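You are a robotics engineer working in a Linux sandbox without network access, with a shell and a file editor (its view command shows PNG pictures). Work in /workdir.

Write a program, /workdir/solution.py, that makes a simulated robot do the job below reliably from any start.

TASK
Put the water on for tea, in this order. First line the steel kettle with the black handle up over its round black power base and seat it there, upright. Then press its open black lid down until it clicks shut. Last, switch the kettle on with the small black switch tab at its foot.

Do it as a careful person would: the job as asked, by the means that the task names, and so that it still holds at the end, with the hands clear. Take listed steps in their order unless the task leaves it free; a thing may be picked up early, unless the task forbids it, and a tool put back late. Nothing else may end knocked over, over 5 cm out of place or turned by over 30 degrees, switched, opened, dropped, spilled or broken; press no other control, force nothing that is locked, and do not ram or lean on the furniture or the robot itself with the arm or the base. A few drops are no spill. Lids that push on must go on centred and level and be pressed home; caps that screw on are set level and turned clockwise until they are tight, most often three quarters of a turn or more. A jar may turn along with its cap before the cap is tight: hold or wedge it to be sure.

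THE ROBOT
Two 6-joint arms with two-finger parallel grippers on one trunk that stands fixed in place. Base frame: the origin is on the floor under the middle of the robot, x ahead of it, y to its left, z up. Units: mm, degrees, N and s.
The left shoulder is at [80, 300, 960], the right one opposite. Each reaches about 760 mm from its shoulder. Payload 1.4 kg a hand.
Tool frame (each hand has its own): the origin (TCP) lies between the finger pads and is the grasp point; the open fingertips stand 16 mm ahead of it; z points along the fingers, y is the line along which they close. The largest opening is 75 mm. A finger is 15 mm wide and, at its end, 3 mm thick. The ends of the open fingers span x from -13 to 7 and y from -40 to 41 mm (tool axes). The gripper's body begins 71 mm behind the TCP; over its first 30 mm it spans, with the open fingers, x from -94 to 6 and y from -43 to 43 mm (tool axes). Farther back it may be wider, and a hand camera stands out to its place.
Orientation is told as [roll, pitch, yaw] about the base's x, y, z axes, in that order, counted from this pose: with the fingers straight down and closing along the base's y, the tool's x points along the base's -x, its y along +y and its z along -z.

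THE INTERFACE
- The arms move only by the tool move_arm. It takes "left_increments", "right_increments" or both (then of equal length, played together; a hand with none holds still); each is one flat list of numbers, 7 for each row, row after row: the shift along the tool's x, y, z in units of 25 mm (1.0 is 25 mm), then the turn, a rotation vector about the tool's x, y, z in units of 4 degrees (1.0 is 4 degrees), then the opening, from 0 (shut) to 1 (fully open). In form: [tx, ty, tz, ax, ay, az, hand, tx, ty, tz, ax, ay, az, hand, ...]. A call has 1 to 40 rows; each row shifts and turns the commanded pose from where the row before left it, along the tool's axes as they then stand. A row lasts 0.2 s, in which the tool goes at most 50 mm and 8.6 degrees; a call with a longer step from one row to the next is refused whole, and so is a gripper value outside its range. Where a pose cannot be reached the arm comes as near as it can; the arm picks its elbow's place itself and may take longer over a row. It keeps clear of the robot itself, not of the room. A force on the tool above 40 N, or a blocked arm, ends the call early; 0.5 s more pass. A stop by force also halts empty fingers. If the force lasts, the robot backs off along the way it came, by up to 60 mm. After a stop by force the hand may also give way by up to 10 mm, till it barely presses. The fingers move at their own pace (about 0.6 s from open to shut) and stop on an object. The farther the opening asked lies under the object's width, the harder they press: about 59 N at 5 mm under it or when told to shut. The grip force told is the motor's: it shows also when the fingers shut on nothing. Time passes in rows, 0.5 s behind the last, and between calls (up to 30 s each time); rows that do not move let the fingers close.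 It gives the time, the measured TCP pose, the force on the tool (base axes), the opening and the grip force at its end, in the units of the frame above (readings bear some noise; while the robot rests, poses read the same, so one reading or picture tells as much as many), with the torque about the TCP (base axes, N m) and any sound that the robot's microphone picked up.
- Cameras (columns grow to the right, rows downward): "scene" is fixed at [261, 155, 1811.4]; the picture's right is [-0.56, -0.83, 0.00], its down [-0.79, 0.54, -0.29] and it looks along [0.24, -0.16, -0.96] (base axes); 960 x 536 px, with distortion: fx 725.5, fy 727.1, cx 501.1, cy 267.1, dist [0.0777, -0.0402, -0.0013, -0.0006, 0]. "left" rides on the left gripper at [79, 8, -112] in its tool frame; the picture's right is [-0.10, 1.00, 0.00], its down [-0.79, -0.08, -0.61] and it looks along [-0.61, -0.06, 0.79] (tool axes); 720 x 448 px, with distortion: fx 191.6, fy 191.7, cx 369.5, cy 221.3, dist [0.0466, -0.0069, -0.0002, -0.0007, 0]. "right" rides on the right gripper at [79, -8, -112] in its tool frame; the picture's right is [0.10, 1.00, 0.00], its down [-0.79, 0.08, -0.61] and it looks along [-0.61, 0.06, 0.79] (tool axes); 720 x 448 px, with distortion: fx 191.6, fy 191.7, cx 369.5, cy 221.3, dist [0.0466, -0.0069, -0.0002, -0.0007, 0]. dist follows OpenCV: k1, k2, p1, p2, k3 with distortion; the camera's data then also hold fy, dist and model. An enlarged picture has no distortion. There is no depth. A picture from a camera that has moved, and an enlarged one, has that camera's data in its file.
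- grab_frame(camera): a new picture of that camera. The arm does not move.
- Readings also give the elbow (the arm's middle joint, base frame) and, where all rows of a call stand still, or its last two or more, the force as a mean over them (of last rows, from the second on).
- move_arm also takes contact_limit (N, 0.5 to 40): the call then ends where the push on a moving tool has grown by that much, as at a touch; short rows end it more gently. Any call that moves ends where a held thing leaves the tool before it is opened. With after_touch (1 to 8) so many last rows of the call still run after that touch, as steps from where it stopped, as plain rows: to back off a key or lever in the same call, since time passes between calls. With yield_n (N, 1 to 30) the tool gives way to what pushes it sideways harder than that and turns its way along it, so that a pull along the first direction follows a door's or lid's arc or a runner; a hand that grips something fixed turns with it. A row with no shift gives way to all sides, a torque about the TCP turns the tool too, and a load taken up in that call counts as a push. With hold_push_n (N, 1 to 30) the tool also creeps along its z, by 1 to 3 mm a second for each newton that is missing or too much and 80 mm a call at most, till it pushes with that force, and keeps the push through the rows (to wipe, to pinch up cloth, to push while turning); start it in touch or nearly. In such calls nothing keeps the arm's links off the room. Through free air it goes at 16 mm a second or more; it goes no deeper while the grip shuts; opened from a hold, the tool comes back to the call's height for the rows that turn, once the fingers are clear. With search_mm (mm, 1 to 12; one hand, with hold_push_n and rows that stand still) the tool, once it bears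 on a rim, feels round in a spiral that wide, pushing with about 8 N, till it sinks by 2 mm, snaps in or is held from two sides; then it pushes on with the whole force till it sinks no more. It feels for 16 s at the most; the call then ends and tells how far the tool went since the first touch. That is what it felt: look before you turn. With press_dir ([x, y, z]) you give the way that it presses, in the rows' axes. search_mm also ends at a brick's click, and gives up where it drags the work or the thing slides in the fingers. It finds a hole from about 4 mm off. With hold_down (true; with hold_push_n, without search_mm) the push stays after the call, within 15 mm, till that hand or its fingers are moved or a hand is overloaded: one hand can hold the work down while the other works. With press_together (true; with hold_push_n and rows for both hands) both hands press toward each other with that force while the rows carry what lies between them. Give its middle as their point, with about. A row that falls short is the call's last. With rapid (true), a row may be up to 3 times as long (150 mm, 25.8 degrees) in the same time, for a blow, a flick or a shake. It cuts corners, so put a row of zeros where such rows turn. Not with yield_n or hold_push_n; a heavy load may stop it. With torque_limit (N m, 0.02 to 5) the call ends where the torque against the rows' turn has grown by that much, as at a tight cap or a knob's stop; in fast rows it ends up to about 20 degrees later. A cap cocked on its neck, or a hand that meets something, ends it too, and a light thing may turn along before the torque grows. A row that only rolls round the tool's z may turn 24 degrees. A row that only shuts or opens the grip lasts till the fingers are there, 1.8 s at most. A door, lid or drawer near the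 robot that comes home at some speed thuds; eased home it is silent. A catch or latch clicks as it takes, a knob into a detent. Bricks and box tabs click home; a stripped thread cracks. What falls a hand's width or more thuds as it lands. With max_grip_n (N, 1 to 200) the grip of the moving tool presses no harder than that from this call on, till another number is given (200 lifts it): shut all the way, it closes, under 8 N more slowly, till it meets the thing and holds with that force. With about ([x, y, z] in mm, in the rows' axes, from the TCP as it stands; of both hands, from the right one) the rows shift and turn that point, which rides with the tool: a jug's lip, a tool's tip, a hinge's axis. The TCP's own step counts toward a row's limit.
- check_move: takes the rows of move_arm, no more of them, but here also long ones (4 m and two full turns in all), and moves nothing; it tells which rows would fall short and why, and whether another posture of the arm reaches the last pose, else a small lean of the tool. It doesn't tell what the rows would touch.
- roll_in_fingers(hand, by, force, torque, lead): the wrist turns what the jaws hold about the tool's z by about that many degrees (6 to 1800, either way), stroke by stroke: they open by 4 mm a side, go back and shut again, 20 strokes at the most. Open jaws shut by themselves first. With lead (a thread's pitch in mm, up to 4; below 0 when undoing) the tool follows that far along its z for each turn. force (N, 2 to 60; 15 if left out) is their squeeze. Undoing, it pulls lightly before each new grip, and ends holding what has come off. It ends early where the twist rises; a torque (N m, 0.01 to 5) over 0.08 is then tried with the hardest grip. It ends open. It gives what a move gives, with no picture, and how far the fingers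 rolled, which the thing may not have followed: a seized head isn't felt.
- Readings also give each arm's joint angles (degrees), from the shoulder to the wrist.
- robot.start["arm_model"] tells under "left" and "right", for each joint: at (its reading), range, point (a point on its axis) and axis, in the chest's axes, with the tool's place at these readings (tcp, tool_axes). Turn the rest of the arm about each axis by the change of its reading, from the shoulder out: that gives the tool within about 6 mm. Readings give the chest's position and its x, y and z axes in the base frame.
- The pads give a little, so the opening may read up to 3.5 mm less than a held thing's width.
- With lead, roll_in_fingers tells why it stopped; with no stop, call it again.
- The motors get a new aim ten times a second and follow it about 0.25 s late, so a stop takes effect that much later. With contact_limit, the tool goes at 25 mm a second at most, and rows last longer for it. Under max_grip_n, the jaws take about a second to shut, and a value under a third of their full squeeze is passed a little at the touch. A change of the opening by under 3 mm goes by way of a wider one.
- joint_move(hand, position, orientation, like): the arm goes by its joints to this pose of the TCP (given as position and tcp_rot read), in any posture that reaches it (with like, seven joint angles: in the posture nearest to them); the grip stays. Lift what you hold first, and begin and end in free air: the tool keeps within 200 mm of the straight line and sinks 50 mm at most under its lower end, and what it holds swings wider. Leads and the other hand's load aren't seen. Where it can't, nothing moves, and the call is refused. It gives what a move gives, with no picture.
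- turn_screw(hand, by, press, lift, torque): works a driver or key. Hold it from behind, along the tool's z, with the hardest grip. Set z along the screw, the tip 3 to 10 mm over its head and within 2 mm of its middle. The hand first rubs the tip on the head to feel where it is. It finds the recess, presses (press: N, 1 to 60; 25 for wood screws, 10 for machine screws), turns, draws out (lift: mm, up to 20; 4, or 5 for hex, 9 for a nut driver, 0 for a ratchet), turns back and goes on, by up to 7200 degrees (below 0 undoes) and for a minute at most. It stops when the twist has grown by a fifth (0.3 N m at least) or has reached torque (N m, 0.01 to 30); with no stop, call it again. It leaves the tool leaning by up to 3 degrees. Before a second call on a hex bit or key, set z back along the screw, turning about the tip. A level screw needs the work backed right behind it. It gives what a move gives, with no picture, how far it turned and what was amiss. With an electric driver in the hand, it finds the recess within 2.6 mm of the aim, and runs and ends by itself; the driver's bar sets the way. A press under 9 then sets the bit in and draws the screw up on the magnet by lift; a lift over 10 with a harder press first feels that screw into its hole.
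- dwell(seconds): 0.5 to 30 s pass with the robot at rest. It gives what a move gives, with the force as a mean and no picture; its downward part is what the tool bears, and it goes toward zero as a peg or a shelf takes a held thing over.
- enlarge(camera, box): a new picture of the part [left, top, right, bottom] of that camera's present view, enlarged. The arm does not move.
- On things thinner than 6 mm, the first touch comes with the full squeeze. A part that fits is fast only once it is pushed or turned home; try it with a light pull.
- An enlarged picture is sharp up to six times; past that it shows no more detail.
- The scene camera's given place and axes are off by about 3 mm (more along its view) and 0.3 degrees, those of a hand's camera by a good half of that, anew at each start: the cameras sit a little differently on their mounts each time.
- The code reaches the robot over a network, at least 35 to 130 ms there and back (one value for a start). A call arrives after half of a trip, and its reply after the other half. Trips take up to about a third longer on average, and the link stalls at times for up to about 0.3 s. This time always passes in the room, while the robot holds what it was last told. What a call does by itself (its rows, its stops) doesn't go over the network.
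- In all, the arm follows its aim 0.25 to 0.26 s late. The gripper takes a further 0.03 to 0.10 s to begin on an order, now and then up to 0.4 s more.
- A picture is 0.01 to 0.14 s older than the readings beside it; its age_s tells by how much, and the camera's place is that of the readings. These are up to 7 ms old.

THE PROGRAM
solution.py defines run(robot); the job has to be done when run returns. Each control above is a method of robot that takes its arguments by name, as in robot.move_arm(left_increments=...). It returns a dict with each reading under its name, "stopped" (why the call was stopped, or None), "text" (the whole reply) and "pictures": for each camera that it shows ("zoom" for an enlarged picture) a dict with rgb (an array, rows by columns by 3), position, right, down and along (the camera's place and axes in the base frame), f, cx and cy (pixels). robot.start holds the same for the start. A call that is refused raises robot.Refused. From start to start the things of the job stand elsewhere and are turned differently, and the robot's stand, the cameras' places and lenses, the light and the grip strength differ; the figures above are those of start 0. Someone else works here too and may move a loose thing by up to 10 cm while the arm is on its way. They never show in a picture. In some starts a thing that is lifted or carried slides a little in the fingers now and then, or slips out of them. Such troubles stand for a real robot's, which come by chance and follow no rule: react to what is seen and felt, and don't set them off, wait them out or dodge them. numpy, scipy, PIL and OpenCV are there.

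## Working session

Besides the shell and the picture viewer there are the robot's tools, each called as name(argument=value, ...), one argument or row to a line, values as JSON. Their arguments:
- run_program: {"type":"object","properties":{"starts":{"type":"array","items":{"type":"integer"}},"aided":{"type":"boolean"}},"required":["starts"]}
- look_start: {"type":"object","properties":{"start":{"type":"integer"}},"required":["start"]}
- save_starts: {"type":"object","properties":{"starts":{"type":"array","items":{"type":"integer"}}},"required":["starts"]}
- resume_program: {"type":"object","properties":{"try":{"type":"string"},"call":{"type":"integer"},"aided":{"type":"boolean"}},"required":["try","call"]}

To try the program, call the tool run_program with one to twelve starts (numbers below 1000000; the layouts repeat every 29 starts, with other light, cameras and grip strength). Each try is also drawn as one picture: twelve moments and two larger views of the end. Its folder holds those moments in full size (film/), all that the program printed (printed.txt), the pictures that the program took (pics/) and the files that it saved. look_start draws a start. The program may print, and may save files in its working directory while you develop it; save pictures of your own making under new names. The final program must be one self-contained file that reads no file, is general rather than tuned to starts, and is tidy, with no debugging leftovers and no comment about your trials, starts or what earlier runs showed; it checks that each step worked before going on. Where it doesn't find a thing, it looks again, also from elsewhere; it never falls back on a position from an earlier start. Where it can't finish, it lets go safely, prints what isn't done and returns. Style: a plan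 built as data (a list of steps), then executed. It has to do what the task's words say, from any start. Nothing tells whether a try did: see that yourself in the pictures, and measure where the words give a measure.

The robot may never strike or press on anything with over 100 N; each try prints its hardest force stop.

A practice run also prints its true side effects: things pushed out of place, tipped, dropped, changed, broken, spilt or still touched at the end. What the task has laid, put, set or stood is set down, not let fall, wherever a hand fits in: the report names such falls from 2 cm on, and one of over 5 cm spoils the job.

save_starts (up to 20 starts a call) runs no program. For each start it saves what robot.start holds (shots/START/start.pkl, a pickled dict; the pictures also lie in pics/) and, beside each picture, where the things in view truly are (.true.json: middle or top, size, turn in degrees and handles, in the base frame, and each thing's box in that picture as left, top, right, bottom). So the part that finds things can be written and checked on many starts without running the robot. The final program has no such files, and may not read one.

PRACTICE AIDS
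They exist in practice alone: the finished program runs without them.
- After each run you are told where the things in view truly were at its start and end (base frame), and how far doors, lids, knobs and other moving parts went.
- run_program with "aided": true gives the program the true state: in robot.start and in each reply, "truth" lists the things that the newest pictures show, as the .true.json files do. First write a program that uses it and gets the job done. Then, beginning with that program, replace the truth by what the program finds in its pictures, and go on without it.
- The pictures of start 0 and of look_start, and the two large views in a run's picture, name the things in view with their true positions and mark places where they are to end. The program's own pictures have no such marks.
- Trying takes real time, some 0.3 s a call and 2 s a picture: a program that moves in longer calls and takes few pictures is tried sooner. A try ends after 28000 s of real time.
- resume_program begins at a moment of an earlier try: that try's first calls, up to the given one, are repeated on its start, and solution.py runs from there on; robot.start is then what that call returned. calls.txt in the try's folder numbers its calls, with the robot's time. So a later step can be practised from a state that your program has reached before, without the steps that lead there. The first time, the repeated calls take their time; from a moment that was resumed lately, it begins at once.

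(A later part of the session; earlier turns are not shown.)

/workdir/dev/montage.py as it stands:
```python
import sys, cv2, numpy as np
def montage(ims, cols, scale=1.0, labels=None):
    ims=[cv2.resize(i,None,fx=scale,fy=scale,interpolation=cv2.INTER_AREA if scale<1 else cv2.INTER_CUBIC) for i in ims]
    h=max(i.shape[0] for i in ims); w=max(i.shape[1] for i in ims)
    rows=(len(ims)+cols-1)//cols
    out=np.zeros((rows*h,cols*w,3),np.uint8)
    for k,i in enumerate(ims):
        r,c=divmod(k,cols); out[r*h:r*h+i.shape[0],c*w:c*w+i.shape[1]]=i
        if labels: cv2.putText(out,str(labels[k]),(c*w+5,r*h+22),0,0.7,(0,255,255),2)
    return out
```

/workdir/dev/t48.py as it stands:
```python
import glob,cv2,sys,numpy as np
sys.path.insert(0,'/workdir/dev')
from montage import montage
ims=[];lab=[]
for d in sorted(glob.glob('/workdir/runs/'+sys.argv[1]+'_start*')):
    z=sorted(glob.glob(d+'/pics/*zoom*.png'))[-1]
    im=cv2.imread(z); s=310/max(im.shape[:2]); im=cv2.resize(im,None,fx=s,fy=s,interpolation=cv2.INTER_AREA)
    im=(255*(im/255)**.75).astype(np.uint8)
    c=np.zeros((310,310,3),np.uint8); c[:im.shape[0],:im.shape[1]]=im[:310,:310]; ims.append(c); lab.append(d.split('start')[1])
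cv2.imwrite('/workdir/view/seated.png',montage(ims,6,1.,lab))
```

View /workdir/view/seated.png

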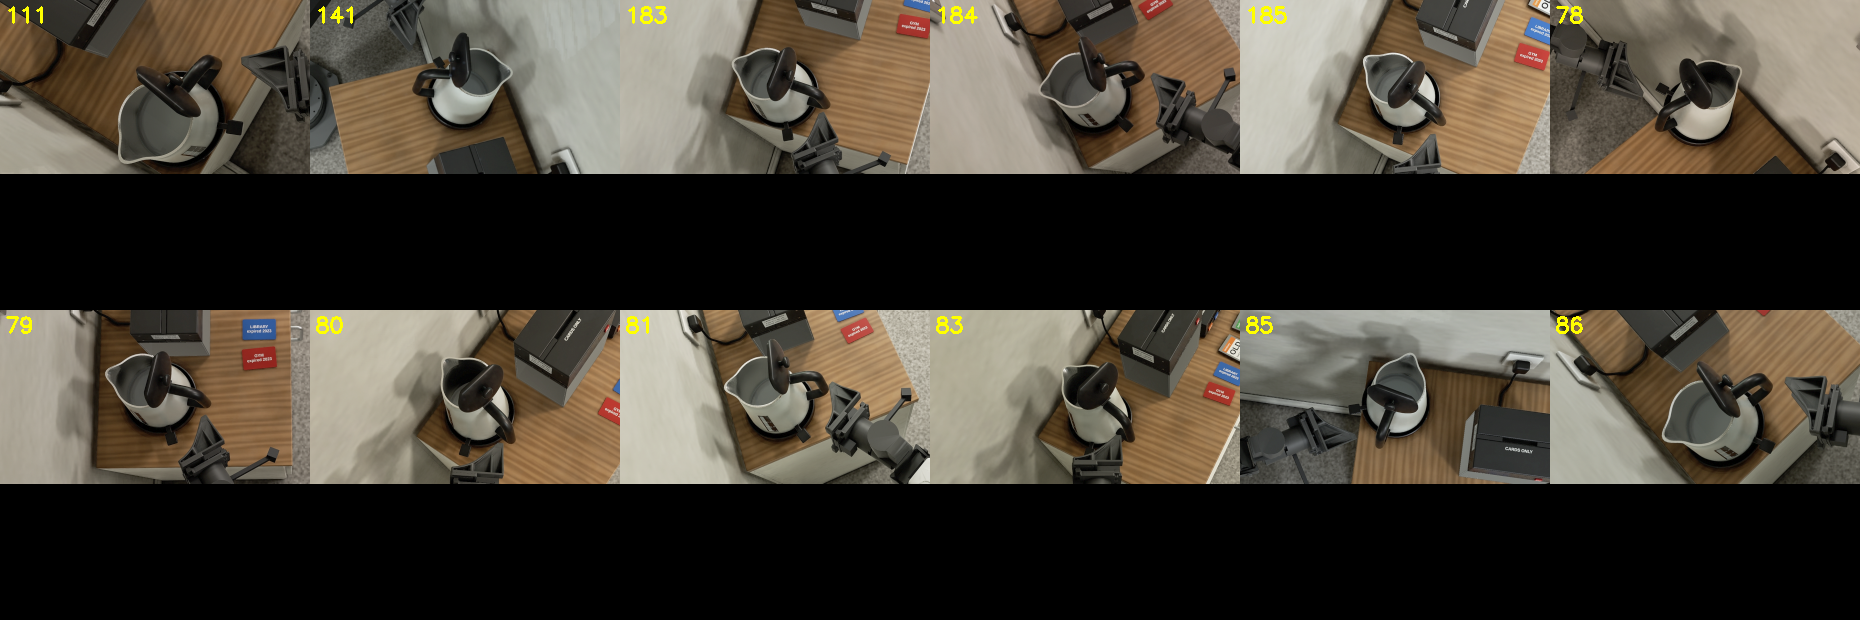

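run_program(
  starts=[210,218,221,229,204,205,206,207,222,232,190,191],
)

```text
start 210: the program ran to its end; ended at 92 s after 111 calls; force stops 0; side effects: none; picture: runs/078_start210/film.png
truly, at the start (base frame, mm): kettle middle [512.0, -93.0, 858.0], turned 141.0 degrees; kettle base top [704.0, 52.0, 777.0], turned 111.0 degrees; kettle lid middle [495.0, -79.0, 1016.0], turned to 81.8 degrees (shut 0.0, open 82.0); kettle switch middle [554.0, -2.0, 782.0], turned to 0.0 degrees (shut 0.0, open 14.0); gym card middle [622.0, -226.0, 761.0], turned -130.0 degrees; library card middle [675.0, -279.0, 761.0], turned -135.0 degrees; kettle base middle [704.0, 52.0, 771.0], turned -159.0 degrees; old drive middle [799.0, -389.0, 765.0], turned -50.0 degrees
truly, at the end (base frame, mm): kettle middle [675.0, 38.0, 874.0], turned -155.0 degrees; kettle base top [704.0, 52.0, 777.0], turned 111.0 degrees; kettle lid middle [700.0, 49.0, 975.0], turned to -0.0 degrees (shut 0.0, open 82.0); kettle switch middle [614.0, 116.0, 789.0], turned to 14.0 degrees (shut 0.0, open 14.0); kettle base middle [704.0, 52.0, 771.0], turned -159.0 degrees; gym card middle [622.0, -226.0, 761.0], turned -130.0 degrees; library card middle [675.0, -279.0, 761.0], turned -135.0 degrees; card shredder middle [834.0, -156.0, 860.0], turned -45.0 degrees
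truly, parts that move: kettle lid turns from 0 (shut) to 82 (open) degrees: 81.8 at the start, -0 to 81.9 on the way, -0 at the end; kettle switch turns from 0 (shut) to 14 (open) degrees: 0 at the start, 0 to 14 on the way, 14 at the end; card shredder power button slides from 0 (shut) to 2 (open) mm: -0 at the start, -0 to -0 on the way, -0 at the end
The kettle is on its base, shut and switched on.

start 218: the program ran to its end; ended at 134 s after 167 calls; force stops 0; side effects: none; picture: runs/078_start218/film.png
truly, at the start (base frame, mm): kettle middle [517.0, 24.0, 858.0], turned 131.0 degrees; kettle base top [683.0, 240.0, 777.0], turned -122.0 degrees; kettle lid middle [502.0, 40.0, 1016.0], turned to 81.8 degrees (shut 0.0, open 82.0); kettle switch middle [574.0, 105.0, 782.0], turned to 0.0 degrees (shut 0.0, open 14.0); kettle base middle [683.0, 240.0, 771.0], turned -32.0 degrees; gym card middle [677.0, -65.0, 761.0], turned -130.0 degrees; library card middle [730.0, -118.0, 761.0], turned -135.0 degrees; old drive middle [799.0, -247.0, 765.0], turned -50.0 degrees
truly, at the end (base frame, mm): kettle middle [658.0, 219.0, 874.0], turned -139.0 degrees; kettle lid middle [680.0, 237.0, 975.0], turned to -0.0 degrees (shut 0.0, open 82.0); kettle switch middle [578.0, 275.0, 789.0], turned to 14.0 degrees (shut 0.0, open 14.0); kettle base middle [683.0, 240.0, 771.0], turned -32.0 degrees
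truly, parts that move: kettle lid turns from 0 (shut) to 82 (open) degrees: 81.8 at the start, -0 to 82 on the way, -0 at the end; kettle switch turns from 0 (shut) to 14 (open) degrees: 0 at the start, 0 to 14 on the way, 14 at the end; card shredder power button slides from 0 (shut) to 2 (open) mm: -0 at the start, -0 to -0 on the way, -0 at the end
The kettle is on its base, shut and switched on.

start 221: the program ran to its end; ended at 104 s after 111 calls; force stops 0; side effects: none; picture: runs/078_start221/film.png
truly, at the start (base frame, mm): kettle middle [519.0, -54.0, 858.0], turned 130.0 degrees; kettle base top [701.0, 134.0, 777.0], turned 137.0 degrees; kettle lid middle [505.0, -38.0, 1016.0], turned to 81.8 degrees (shut 0.0, open 82.0); kettle switch middle [578.0, 26.0, 782.0], turned to 0.0 degrees (shut 0.0, open 14.0); gym card middle [664.0, -197.0, 761.0], turned -130.0 degrees; library card middle [717.0, -250.0, 761.0], turned -135.0 degrees; kettle base middle [701.0, 134.0, 771.0], turned -134.0 degrees; old drive middle [799.0, -318.0, 765.0], turned -50.0 degrees; card shredder power button middle [822.0, -182.0, 930.0], slid to -0.0 (shut 0.0, open 2.0)
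truly, at the end (base frame, mm): kettle middle [674.0, 117.0, 874.0], turned -149.0 degrees; kettle lid middle [698.0, 132.0, 975.0], turned to -0.0 degrees (shut 0.0, open 82.0); kettle switch middle [604.0, 187.0, 789.0], turned to 14.0 degrees (shut 0.0, open 14.0); kettle base middle [701.0, 134.0, 771.0], turned -133.0 degrees; gym card middle [664.0, -197.0, 761.0], turned -130.0 degrees; card shredder middle [834.0, -85.0, 860.0], turned -45.0 degrees; library card middle [717.0, -250.0, 761.0], turned -135.0 degrees
truly, parts that move: kettle lid turns from 0 (shut) to 82 (open) degrees: 81.8 at the start, -0 to 82 on the way, -0 at the end; kettle switch turns from 0 (shut) to 14 (open) degrees: 0 at the start, 0 to 14 on the way, 14 at the end; card shredder power button slides from 0 (shut) to 2 (open) mm: -0 at the start, -0 to -0 on the way, -0 at the end
The kettle is on its base, shut and switched on.

start 229: the program ran to its end; ended at 126 s after 141 calls; force stops 0; side effects: none; picture: runs/078_start229/film.png
truly, at the start (base frame, mm): kettle middle [596.0, -109.0, 858.0], turned 133.0 degrees; kettle base top [735.0, 88.0, 777.0], turned -67.0 degrees; kettle lid middle [581.0, -93.0, 1016.0], turned to 81.8 degrees (shut 0.0, open 82.0); kettle switch middle [651.0, -26.0, 782.0], turned to 0.0 degrees (shut 0.0, open 14.0); gym card middle [709.0, -242.0, 761.0], turned -130.0 degrees; library card middle [762.0, -295.0, 761.0], turned -135.0 degrees; kettle base middle [735.0, 88.0, 771.0], turned 23.0 degrees
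truly, at the end (base frame, mm): kettle middle [708.0, 72.0, 874.0], turned -152.0 degrees; kettle base top [735.0, 88.0, 777.0], turned -67.0 degrees; kettle lid middle [733.0, 84.0, 975.0], turned to -0.0 degrees (shut 0.0, open 82.0); kettle switch middle [643.0, 146.0, 789.0], turned to 14.0 degrees (shut 0.0, open 14.0); kettle base middle [735.0, 88.0, 771.0], turned 23.0 degrees; gym card middle [709.0, -242.0, 761.0], turned -130.0 degrees
truly, parts that move: kettle lid turns from 0 (shut) to 82 (open) degrees: 81.8 at the start, -0 to 82 on the way, -0 at the end; kettle switch turns from 0 (shut) to 14 (open) degrees: 0 at the start, 0 to 14 on the way, 14 at the end; card shredder power button slides from 0 (shut) to 2 (open) mm: -0 at the start, -0 to -0 on the way, -0 at the end
The kettle is on its base, shut and switched on.

start 204: the program ran to its end; ended at 106 s after 135 calls; force stops 0; side effects: none; picture: runs/078_start204/film.png
truly, at the start (base frame, mm): kettle middle [494.0, -86.0, 858.0], turned -135.0 degrees; kettle base top [718.0, 118.0, 777.0], turned 172.0 degrees; kettle lid middle [479.0, -102.0, 1016.0], turned to 81.8 degrees (shut 0.0, open 82.0); kettle switch middle [409.0, -35.0, 782.0], turned to 0.0 degrees (shut 0.0, open 14.0); gym card middle [612.0, -216.0, 761.0], turned -130.0 degrees; library card middle [665.0, -269.0, 761.0], turned -135.0 degrees; kettle base middle [718.0, 118.0, 771.0], turned -98.0 degrees; old drive middle [799.0, -389.0, 765.0], turned -50.0 degrees; card shredder power button middle [822.0, -252.0, 930.0], slid to -0.0 (shut 0.0, open 2.0)
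truly, at the end (base frame, mm): kettle middle [690.0, 99.0, 874.0], turned -150.0 degrees; kettle lid middle [715.0, 113.0, 975.0], turned to -0.0 degrees (shut 0.0, open 82.0); kettle switch middle [622.0, 170.0, 789.0], turned to 14.0 degrees (shut 0.0, open 14.0); kettle base middle [718.0, 118.0, 771.0], turned -98.0 degrees; gym card middle [612.0, -216.0, 761.0], turned -130.0 degrees; library card middle [665.0, -269.0, 761.0], turned -135.0 degrees
truly, parts that move: kettle lid turns from 0 (shut) to 82 (open) degrees: 81.8 at the start, -0 to 82 on the way, -0 at the end; kettle switch turns from 0 (shut) to 14 (open) degrees: 0 at the start, 0 to 14 on the way, 14 at the end; card shredder power button slides from 0 (shut) to 2 (open) mm: -0 at the start, -0 to -0 on the way, -0 at the end
The kettle is on its base, shut and switched on.

start 205: the program ran to its end; ended at 98 s after 116 calls; force stops 0; side effects: none; picture: runs/078_start205/film.png
truly, at the start (base frame, mm): kettle middle [516.0, -70.0, 858.0], turned -176.0 degrees; kettle base top [709.0, 127.0, 777.0], turned -25.0 degrees; kettle lid middle [494.0, -72.0, 1016.0], turned to 81.8 degrees (shut 0.0, open 82.0); kettle switch middle [485.0, 25.0, 782.0], turned to 0.0 degrees (shut 0.0, open 14.0); gym card middle [676.0, -208.0, 761.0], turned -130.0 degrees; library card middle [729.0, -261.0, 761.0], turned -135.0 degrees; kettle base middle [709.0, 127.0, 771.0], turned 65.0 degrees; card shredder power button middle [822.0, -252.0, 930.0], slid to -0.0 (shut 0.0, open 2.0)
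truly, at the end (base frame, mm): kettle middle [680.0, 109.0, 874.0], turned -148.0 degrees; kettle lid middle [704.0, 124.0, 975.0], turned to -0.0 degrees (shut 0.0, open 82.0); kettle switch middle [609.0, 178.0, 789.0], turned to 14.0 degrees (shut 0.0, open 14.0); kettle base middle [709.0, 127.0, 771.0], turned 65.0 degrees; gym card middle [676.0, -208.0, 761.0], turned -130.0 degrees; library card middle [729.0, -261.0, 761.0], turned -135.0 degrees
truly, parts that move: kettle lid turns from 0 (shut) to 82 (open) degrees: 81.8 at the start, -0 to 81.9 on the way, -0 at the end; kettle switch turns from 0 (shut) to 14 (open) degrees: 0 at the start, 0 to 14 on the way, 14 at the end; card shredder power button slides from 0 (shut) to 2 (open) mm: -0 at the start, -0 to -0 on the way, -0 at the end
The kettle is on its base, shut and switched on.

start 206: the program ran to its end; ended at 91 s after 105 calls; force stops 0; side effects: none; picture: runs/078_start206/film.png
truly, at the start (base frame, mm): kettle middle [550.0, 77.0, 858.0], turned -149.0 degrees; kettle base top [733.0, 267.0, 777.0], turned -125.0 degrees; kettle lid middle [532.0, 66.0, 1016.0], turned to 81.8 degrees (shut 0.0, open 82.0); kettle switch middle [480.0, 148.0, 782.0], turned to 0.0 degrees (shut 0.0, open 14.0); gym card middle [665.0, -127.0, 761.0], turned -130.0 degrees; kettle base middle [733.0, 267.0, 771.0], turned -35.0 degrees; library card middle [718.0, -180.0, 761.0], turned -135.0 degrees; old drive middle [799.0, -247.0, 765.0], turned -50.0 degrees
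truly, at the end (base frame, mm): kettle middle [710.0, 244.0, 874.0], turned -137.0 degrees; kettle lid middle [731.0, 262.0, 975.0], turned to -0.0 degrees (shut 0.0, open 82.0); kettle switch middle [628.0, 297.0, 789.0], turned to 14.0 degrees (shut 0.0, open 14.0); kettle base middle [733.0, 267.0, 771.0], turned -35.0 degrees
truly, parts that move: kettle lid turns from 0 (shut) to 82 (open) degrees: 81.8 at the start, -0 to 81.9 on the way, -0 at the end; kettle switch turns from 0 (shut) to 14 (open) degrees: 0 at the start, 0 to 14 on the way, 14 at the end; card shredder power button slides from 0 (shut) to 2 (open) mm: -0 at the start, -0 to -0 on the way, -0 at the end
The kettle is on its base, shut and switched on.

start 207: the program ran to its end; ended at 99 s after 118 calls; force stops 0; side effects: none; picture: runs/078_start207/film.png
truly, at the start (base frame, mm): kettle middle [486.0, -35.0, 858.0], turned -167.0 degrees; kettle base top [706.0, 142.0, 777.0], turned 51.0 degrees; kettle lid middle [465.0, -41.0, 1016.0], turned to 81.8 degrees (shut 0.0, open 82.0); kettle switch middle [440.0, 53.0, 782.0], turned to 0.0 degrees (shut 0.0, open 14.0); gym card middle [651.0, -162.0, 761.0], turned -130.0 degrees; library card middle [704.0, -215.0, 761.0], turned -135.0 degrees; kettle base middle [706.0, 142.0, 771.0], turned 141.0 degrees; old drive middle [764.0, -354.0, 765.0], turned -50.0 degrees; card shredder power button middle [787.0, -217.0, 930.0], slid to -0.0 (shut 0.0, open 2.0); card shredder middle [799.0, -120.0, 860.0], turned -45.0 degrees
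truly, at the end (base frame, mm): kettle middle [681.0, 125.0, 874.0], turned -148.0 degrees; kettle lid middle [705.0, 139.0, 975.0], turned to -0.0 degrees (shut 0.0, open 82.0); kettle switch middle [610.0, 193.0, 789.0], turned to 14.0 degrees (shut 0.0, open 14.0); kettle base middle [706.0, 142.0, 771.0], turned 141.0 degrees; gym card middle [651.0, -162.0, 761.0], turned -130.0 degrees; old drive middle [764.0, -354.0, 765.0], turned -50.0 degrees; library card middle [704.0, -215.0, 761.0], turned -135.0 degrees
truly, parts that move: kettle lid turns from 0 (shut) to 82 (open) degrees: 81.8 at the start, -0 to 82 on the way, -0 at the end; kettle switch turns from 0 (shut) to 14 (open) degrees: 0 at the start, 0 to 14 on the way, 14 at the end; card shredder power button slides from 0 (shut) to 2 (open) mm: -0 at the start, -0 to -0 on the way, -0 at the end
The kettle is on its base, shut and switched on.

start 222: the program ran to its end; ended at 101 s after 121 calls; force stops 0; side effects: none; picture: runs/078_start222/film.png
truly, at the start (base frame, mm): kettle middle [484.0, -41.0, 858.0], turned 149.0 degrees; kettle base top [660.0, 155.0, 777.0], turned 63.0 degrees; kettle lid middle [465.0, -31.0, 1016.0], turned to 81.8 degrees (shut 0.0, open 82.0); kettle switch middle [513.0, 54.0, 782.0], turned to 0.0 degrees (shut 0.0, open 14.0); gym card middle [581.0, -185.0, 761.0], turned -130.0 degrees; library card middle [634.0, -238.0, 761.0], turned -135.0 degrees; kettle base middle [660.0, 155.0, 771.0], turned 153.0 degrees; old drive middle [764.0, -354.0, 765.0], turned -50.0 degrees; card shredder power button middle [787.0, -217.0, 930.0], slid to -0.0 (shut 0.0, open 2.0); card shredder middle [799.0, -120.0, 860.0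], turned -45.0 degrees
truly, at the end (base frame, mm): kettle middle [633.0, 138.0, 874.0], turned -148.0 degrees; kettle base top [660.0, 155.0, 777.0], turned 63.0 degrees; kettle lid middle [657.0, 152.0, 975.0], turned to -0.0 degrees (shut 0.0, open 82.0); kettle switch middle [563.0, 207.0, 789.0], turned to 14.0 degrees (shut 0.0, open 14.0); kettle base middle [660.0, 155.0, 771.0], turned 153.0 degrees; gym card middle [581.0, -185.0, 761.0], turned -130.0 degrees; library card middle [634.0, -238.0, 761.0], turned -135.0 degrees; old drive middle [764.0, -354.0, 765.0], turned -50.0 degrees
truly, parts that move: kettle lid turns from 0 (shut) to 82 (open) degrees: 81.8 at the start, -0 to 82 on the way, -0 at the end; kettle switch turns from 0 (shut) to 14 (open) degrees: 0 at the start, 0 to 14 on the way, 14 at the end; card shredder power button slides from 0 (shut) to 2 (open) mm: -0 at the start, -0 to -0 on the way, -0 at the end
The kettle is on its base, shut and switched on.

start 232: the program ran to its end; ended at 104 s after 117 calls; force stops 0; side effects: none; picture: runs/078_start232/film.png
truly, at the start (base frame, mm): kettle middle [522.0, -43.0, 858.0], turned -135.0 degrees; kettle base top [627.0, 175.0, 777.0], turned -145.0 degrees; kettle lid middle [507.0, -58.0, 1016.0], turned to 81.8 degrees (shut 0.0, open 82.0); kettle switch middle [436.0, 9.0, 782.0], turned to 0.0 degrees (shut 0.0, open 14.0); kettle base middle [627.0, 175.0, 771.0], turned -55.0 degrees; gym card middle [639.0, -173.0, 761.0], turned -130.0 degrees; library card middle [692.0, -226.0, 761.0], turned -135.0 degrees; card shredder power button middle [787.0, -146.0, 930.0], slid to -0.0 (shut 0.0, open 2.0)
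truly, at the end (base frame, mm): kettle middle [604.0, 157.0, 874.0], turned -147.0 degrees; kettle lid middle [628.0, 172.0, 975.0], turned to -0.0 degrees (shut 0.0, open 82.0); kettle switch middle [532.0, 224.0, 789.0], turned to 14.0 degrees (shut 0.0, open 14.0); kettle base middle [627.0, 175.0, 771.0], turned -55.0 degrees; gym card middle [639.0, -173.0, 761.0], turned -130.0 degrees; library card middle [692.0, -226.0, 761.0], turned -135.0 degrees
truly, parts that move: kettle lid turns from 0 (shut) to 82 (open) degrees: 81.8 at the start, -0 to 82 on the way, -0 at the end; kettle switch turns from 0 (shut) to 14 (open) degrees: 0 at the start, 0 to 14 on the way, 14 at the end; card shredder power button slides from 0 (shut) to 2 (open) mm: -0 at the start, -0 to -0 on the way, -0 at the end; drive dock erase button slides from 0 (shut) to 2 (open) mm: -0 at the start, -0 to -0 on the way, -0 at the end
The kettle is on its base, shut and switched on.

start 190: the program ran to its end; ended at 191 s after 221 calls; force stops 0; side effects: none; picture: runs/078_start190/film.png
truly, at the start (base frame, mm): kettle middle [546.0, -49.0, 858.0], turned -159.0 degrees; kettle base top [725.0, 182.0, 777.0], turned -45.0 degrees; kettle lid middle [526.0, -57.0, 1016.0], turned to 81.8 degrees (shut 0.0, open 82.0); kettle switch middle [488.0, 32.0, 782.0], turned to 0.0 degrees (shut 0.0, open 14.0); gym card middle [668.0, -201.0, 761.0], turned -130.0 degrees; library card middle [721.0, -254.0, 761.0], turned -135.0 degrees; kettle base middle [725.0, 182.0, 771.0], turned 46.0 degrees; old drive middle [799.0, -318.0, 765.0], turned -50.0 degrees; card shredder power button middle [822.0, -182.0, 930.0], slid to -0.0 (shut 0.0, open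 2.0)
truly, at the end (base frame, mm): kettle middle [699.0, 164.0, 874.0], turned -144.0 degrees; kettle lid middle [722.0, 181.0, 975.0], turned to -0.0 degrees (shut 0.0, open 82.0); kettle switch middle [624.0, 228.0, 789.0], turned to 14.0 degrees (shut 0.0, open 14.0); kettle base middle [725.0, 182.0, 771.0], turned 46.0 degrees; gym card middle [668.0, -201.0, 761.0], turned -130.0 degrees; library card middle [721.0, -254.0, 761.0], turned -135.0 degrees
truly, parts that move: kettle lid turns from 0 (shut) to 82 (open) degrees: 81.8 at the start, -0 to 82 on the way, -0 at the end; kettle switch turns from 0 (shut) to 14 (open) degrees: 0 at the start, 0 to 14 on the way, 14 at the end; card shredder power button slides from 0 (shut) to 2 (open) mm: -0 at the start, -0 to -0 on the way, -0 at the end; drive dock erase button slides from 0 (shut) to 2 (open) mm: -0 at the start, -0 to -0 on the way, -0 at the end
While trying to seat the kettle on its base: the kettle has slid in the fingers.
The kettle is on its base, shut and switched on.

start 191: the program ran to its end; ended at 97 s after 120 calls; force stops 0; side effects: none; picture: runs/078_start191/film.png
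truly, at the start (base frame, mm): kettle middle [546.0, -67.0, 858.0], turned -135.0 degrees; kettle base top [690.0, 211.0, 777.0], turned 40.0 degrees; kettle lid middle [531.0, -83.0, 1016.0], turned to 81.8 degrees (shut 0.0, open 82.0); kettle switch middle [461.0, -16.0, 782.0], turned to 0.0 degrees (shut 0.0, open 14.0); gym card middle [664.0, -197.0, 761.0], turned -130.0 degrees; kettle base middle [690.0, 211.0, 771.0], turned 130.0 degrees; library card middle [717.0, -250.0, 761.0], turned -135.0 degrees; old drive middle [799.0, -318.0, 765.0], turned -50.0 degrees; card shredder power button middle [822.0, -182.0, 930.0], slid to -0.0 (shut 0.0, open 2.0)
truly, at the end (base frame, mm): kettle middle [667.0, 190.0, 874.0], turned -143.0 degrees; kettle lid middle [689.0, 206.0, 975.0], turned to -0.0 degrees (shut 0.0, open 82.0); kettle switch middle [590.0, 252.0, 789.0], turned to 14.0 degrees (shut 0.0, open 14.0); kettle base middle [690.0, 211.0, 771.0], turned 130.0 degrees; gym card middle [664.0, -197.0, 761.0], turned -130.0 degrees; library card middle [717.0, -250.0, 761.0], turned -135.0 degrees
truly, parts that move: kettle lid turns from 0 (shut) to 82 (open) degrees: 81.8 at the start, -0 to 82 on the way, -0 at the end; kettle switch turns from 0 (shut) to 14 (open) degrees: 0 at the start, 0 to 14 on the way, 14 at the end; card shredder power button slides from 0 (shut) to 2 (open) mm: -0 at the start, -0 to -0 on the way, -0 at the end; drive dock erase button slides from 0 (shut) to 2 (open) mm: -0 at the start, -0 to -0 on the way, -0 at the end
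The kettle is on its base, shut and switched on.
```

```bash
cd /workdir && python3 dev/t48.py 078; cat runs/078_start190/calls.txt | cut -c1-160 | grep -n -i -E "click|thud|stop" | head -20; ls runs/078_start190; for d in runs/078_start*; do echo $d $(grep -c -i click $d/calls.txt); done
```

```text
calls.txt
film
film.png
pics
printed.txt
solution.py
runs/078_start190 0
runs/078_start191 0
runs/078_start204 0
runs/078_start205 0
runs/078_start206 0
runs/078_start207 0
runs/078_start210 0
runs/078_start218 0
runs/078_start221 0
runs/078_start222 0
runs/078_start229 0
runs/078_start232 0
```

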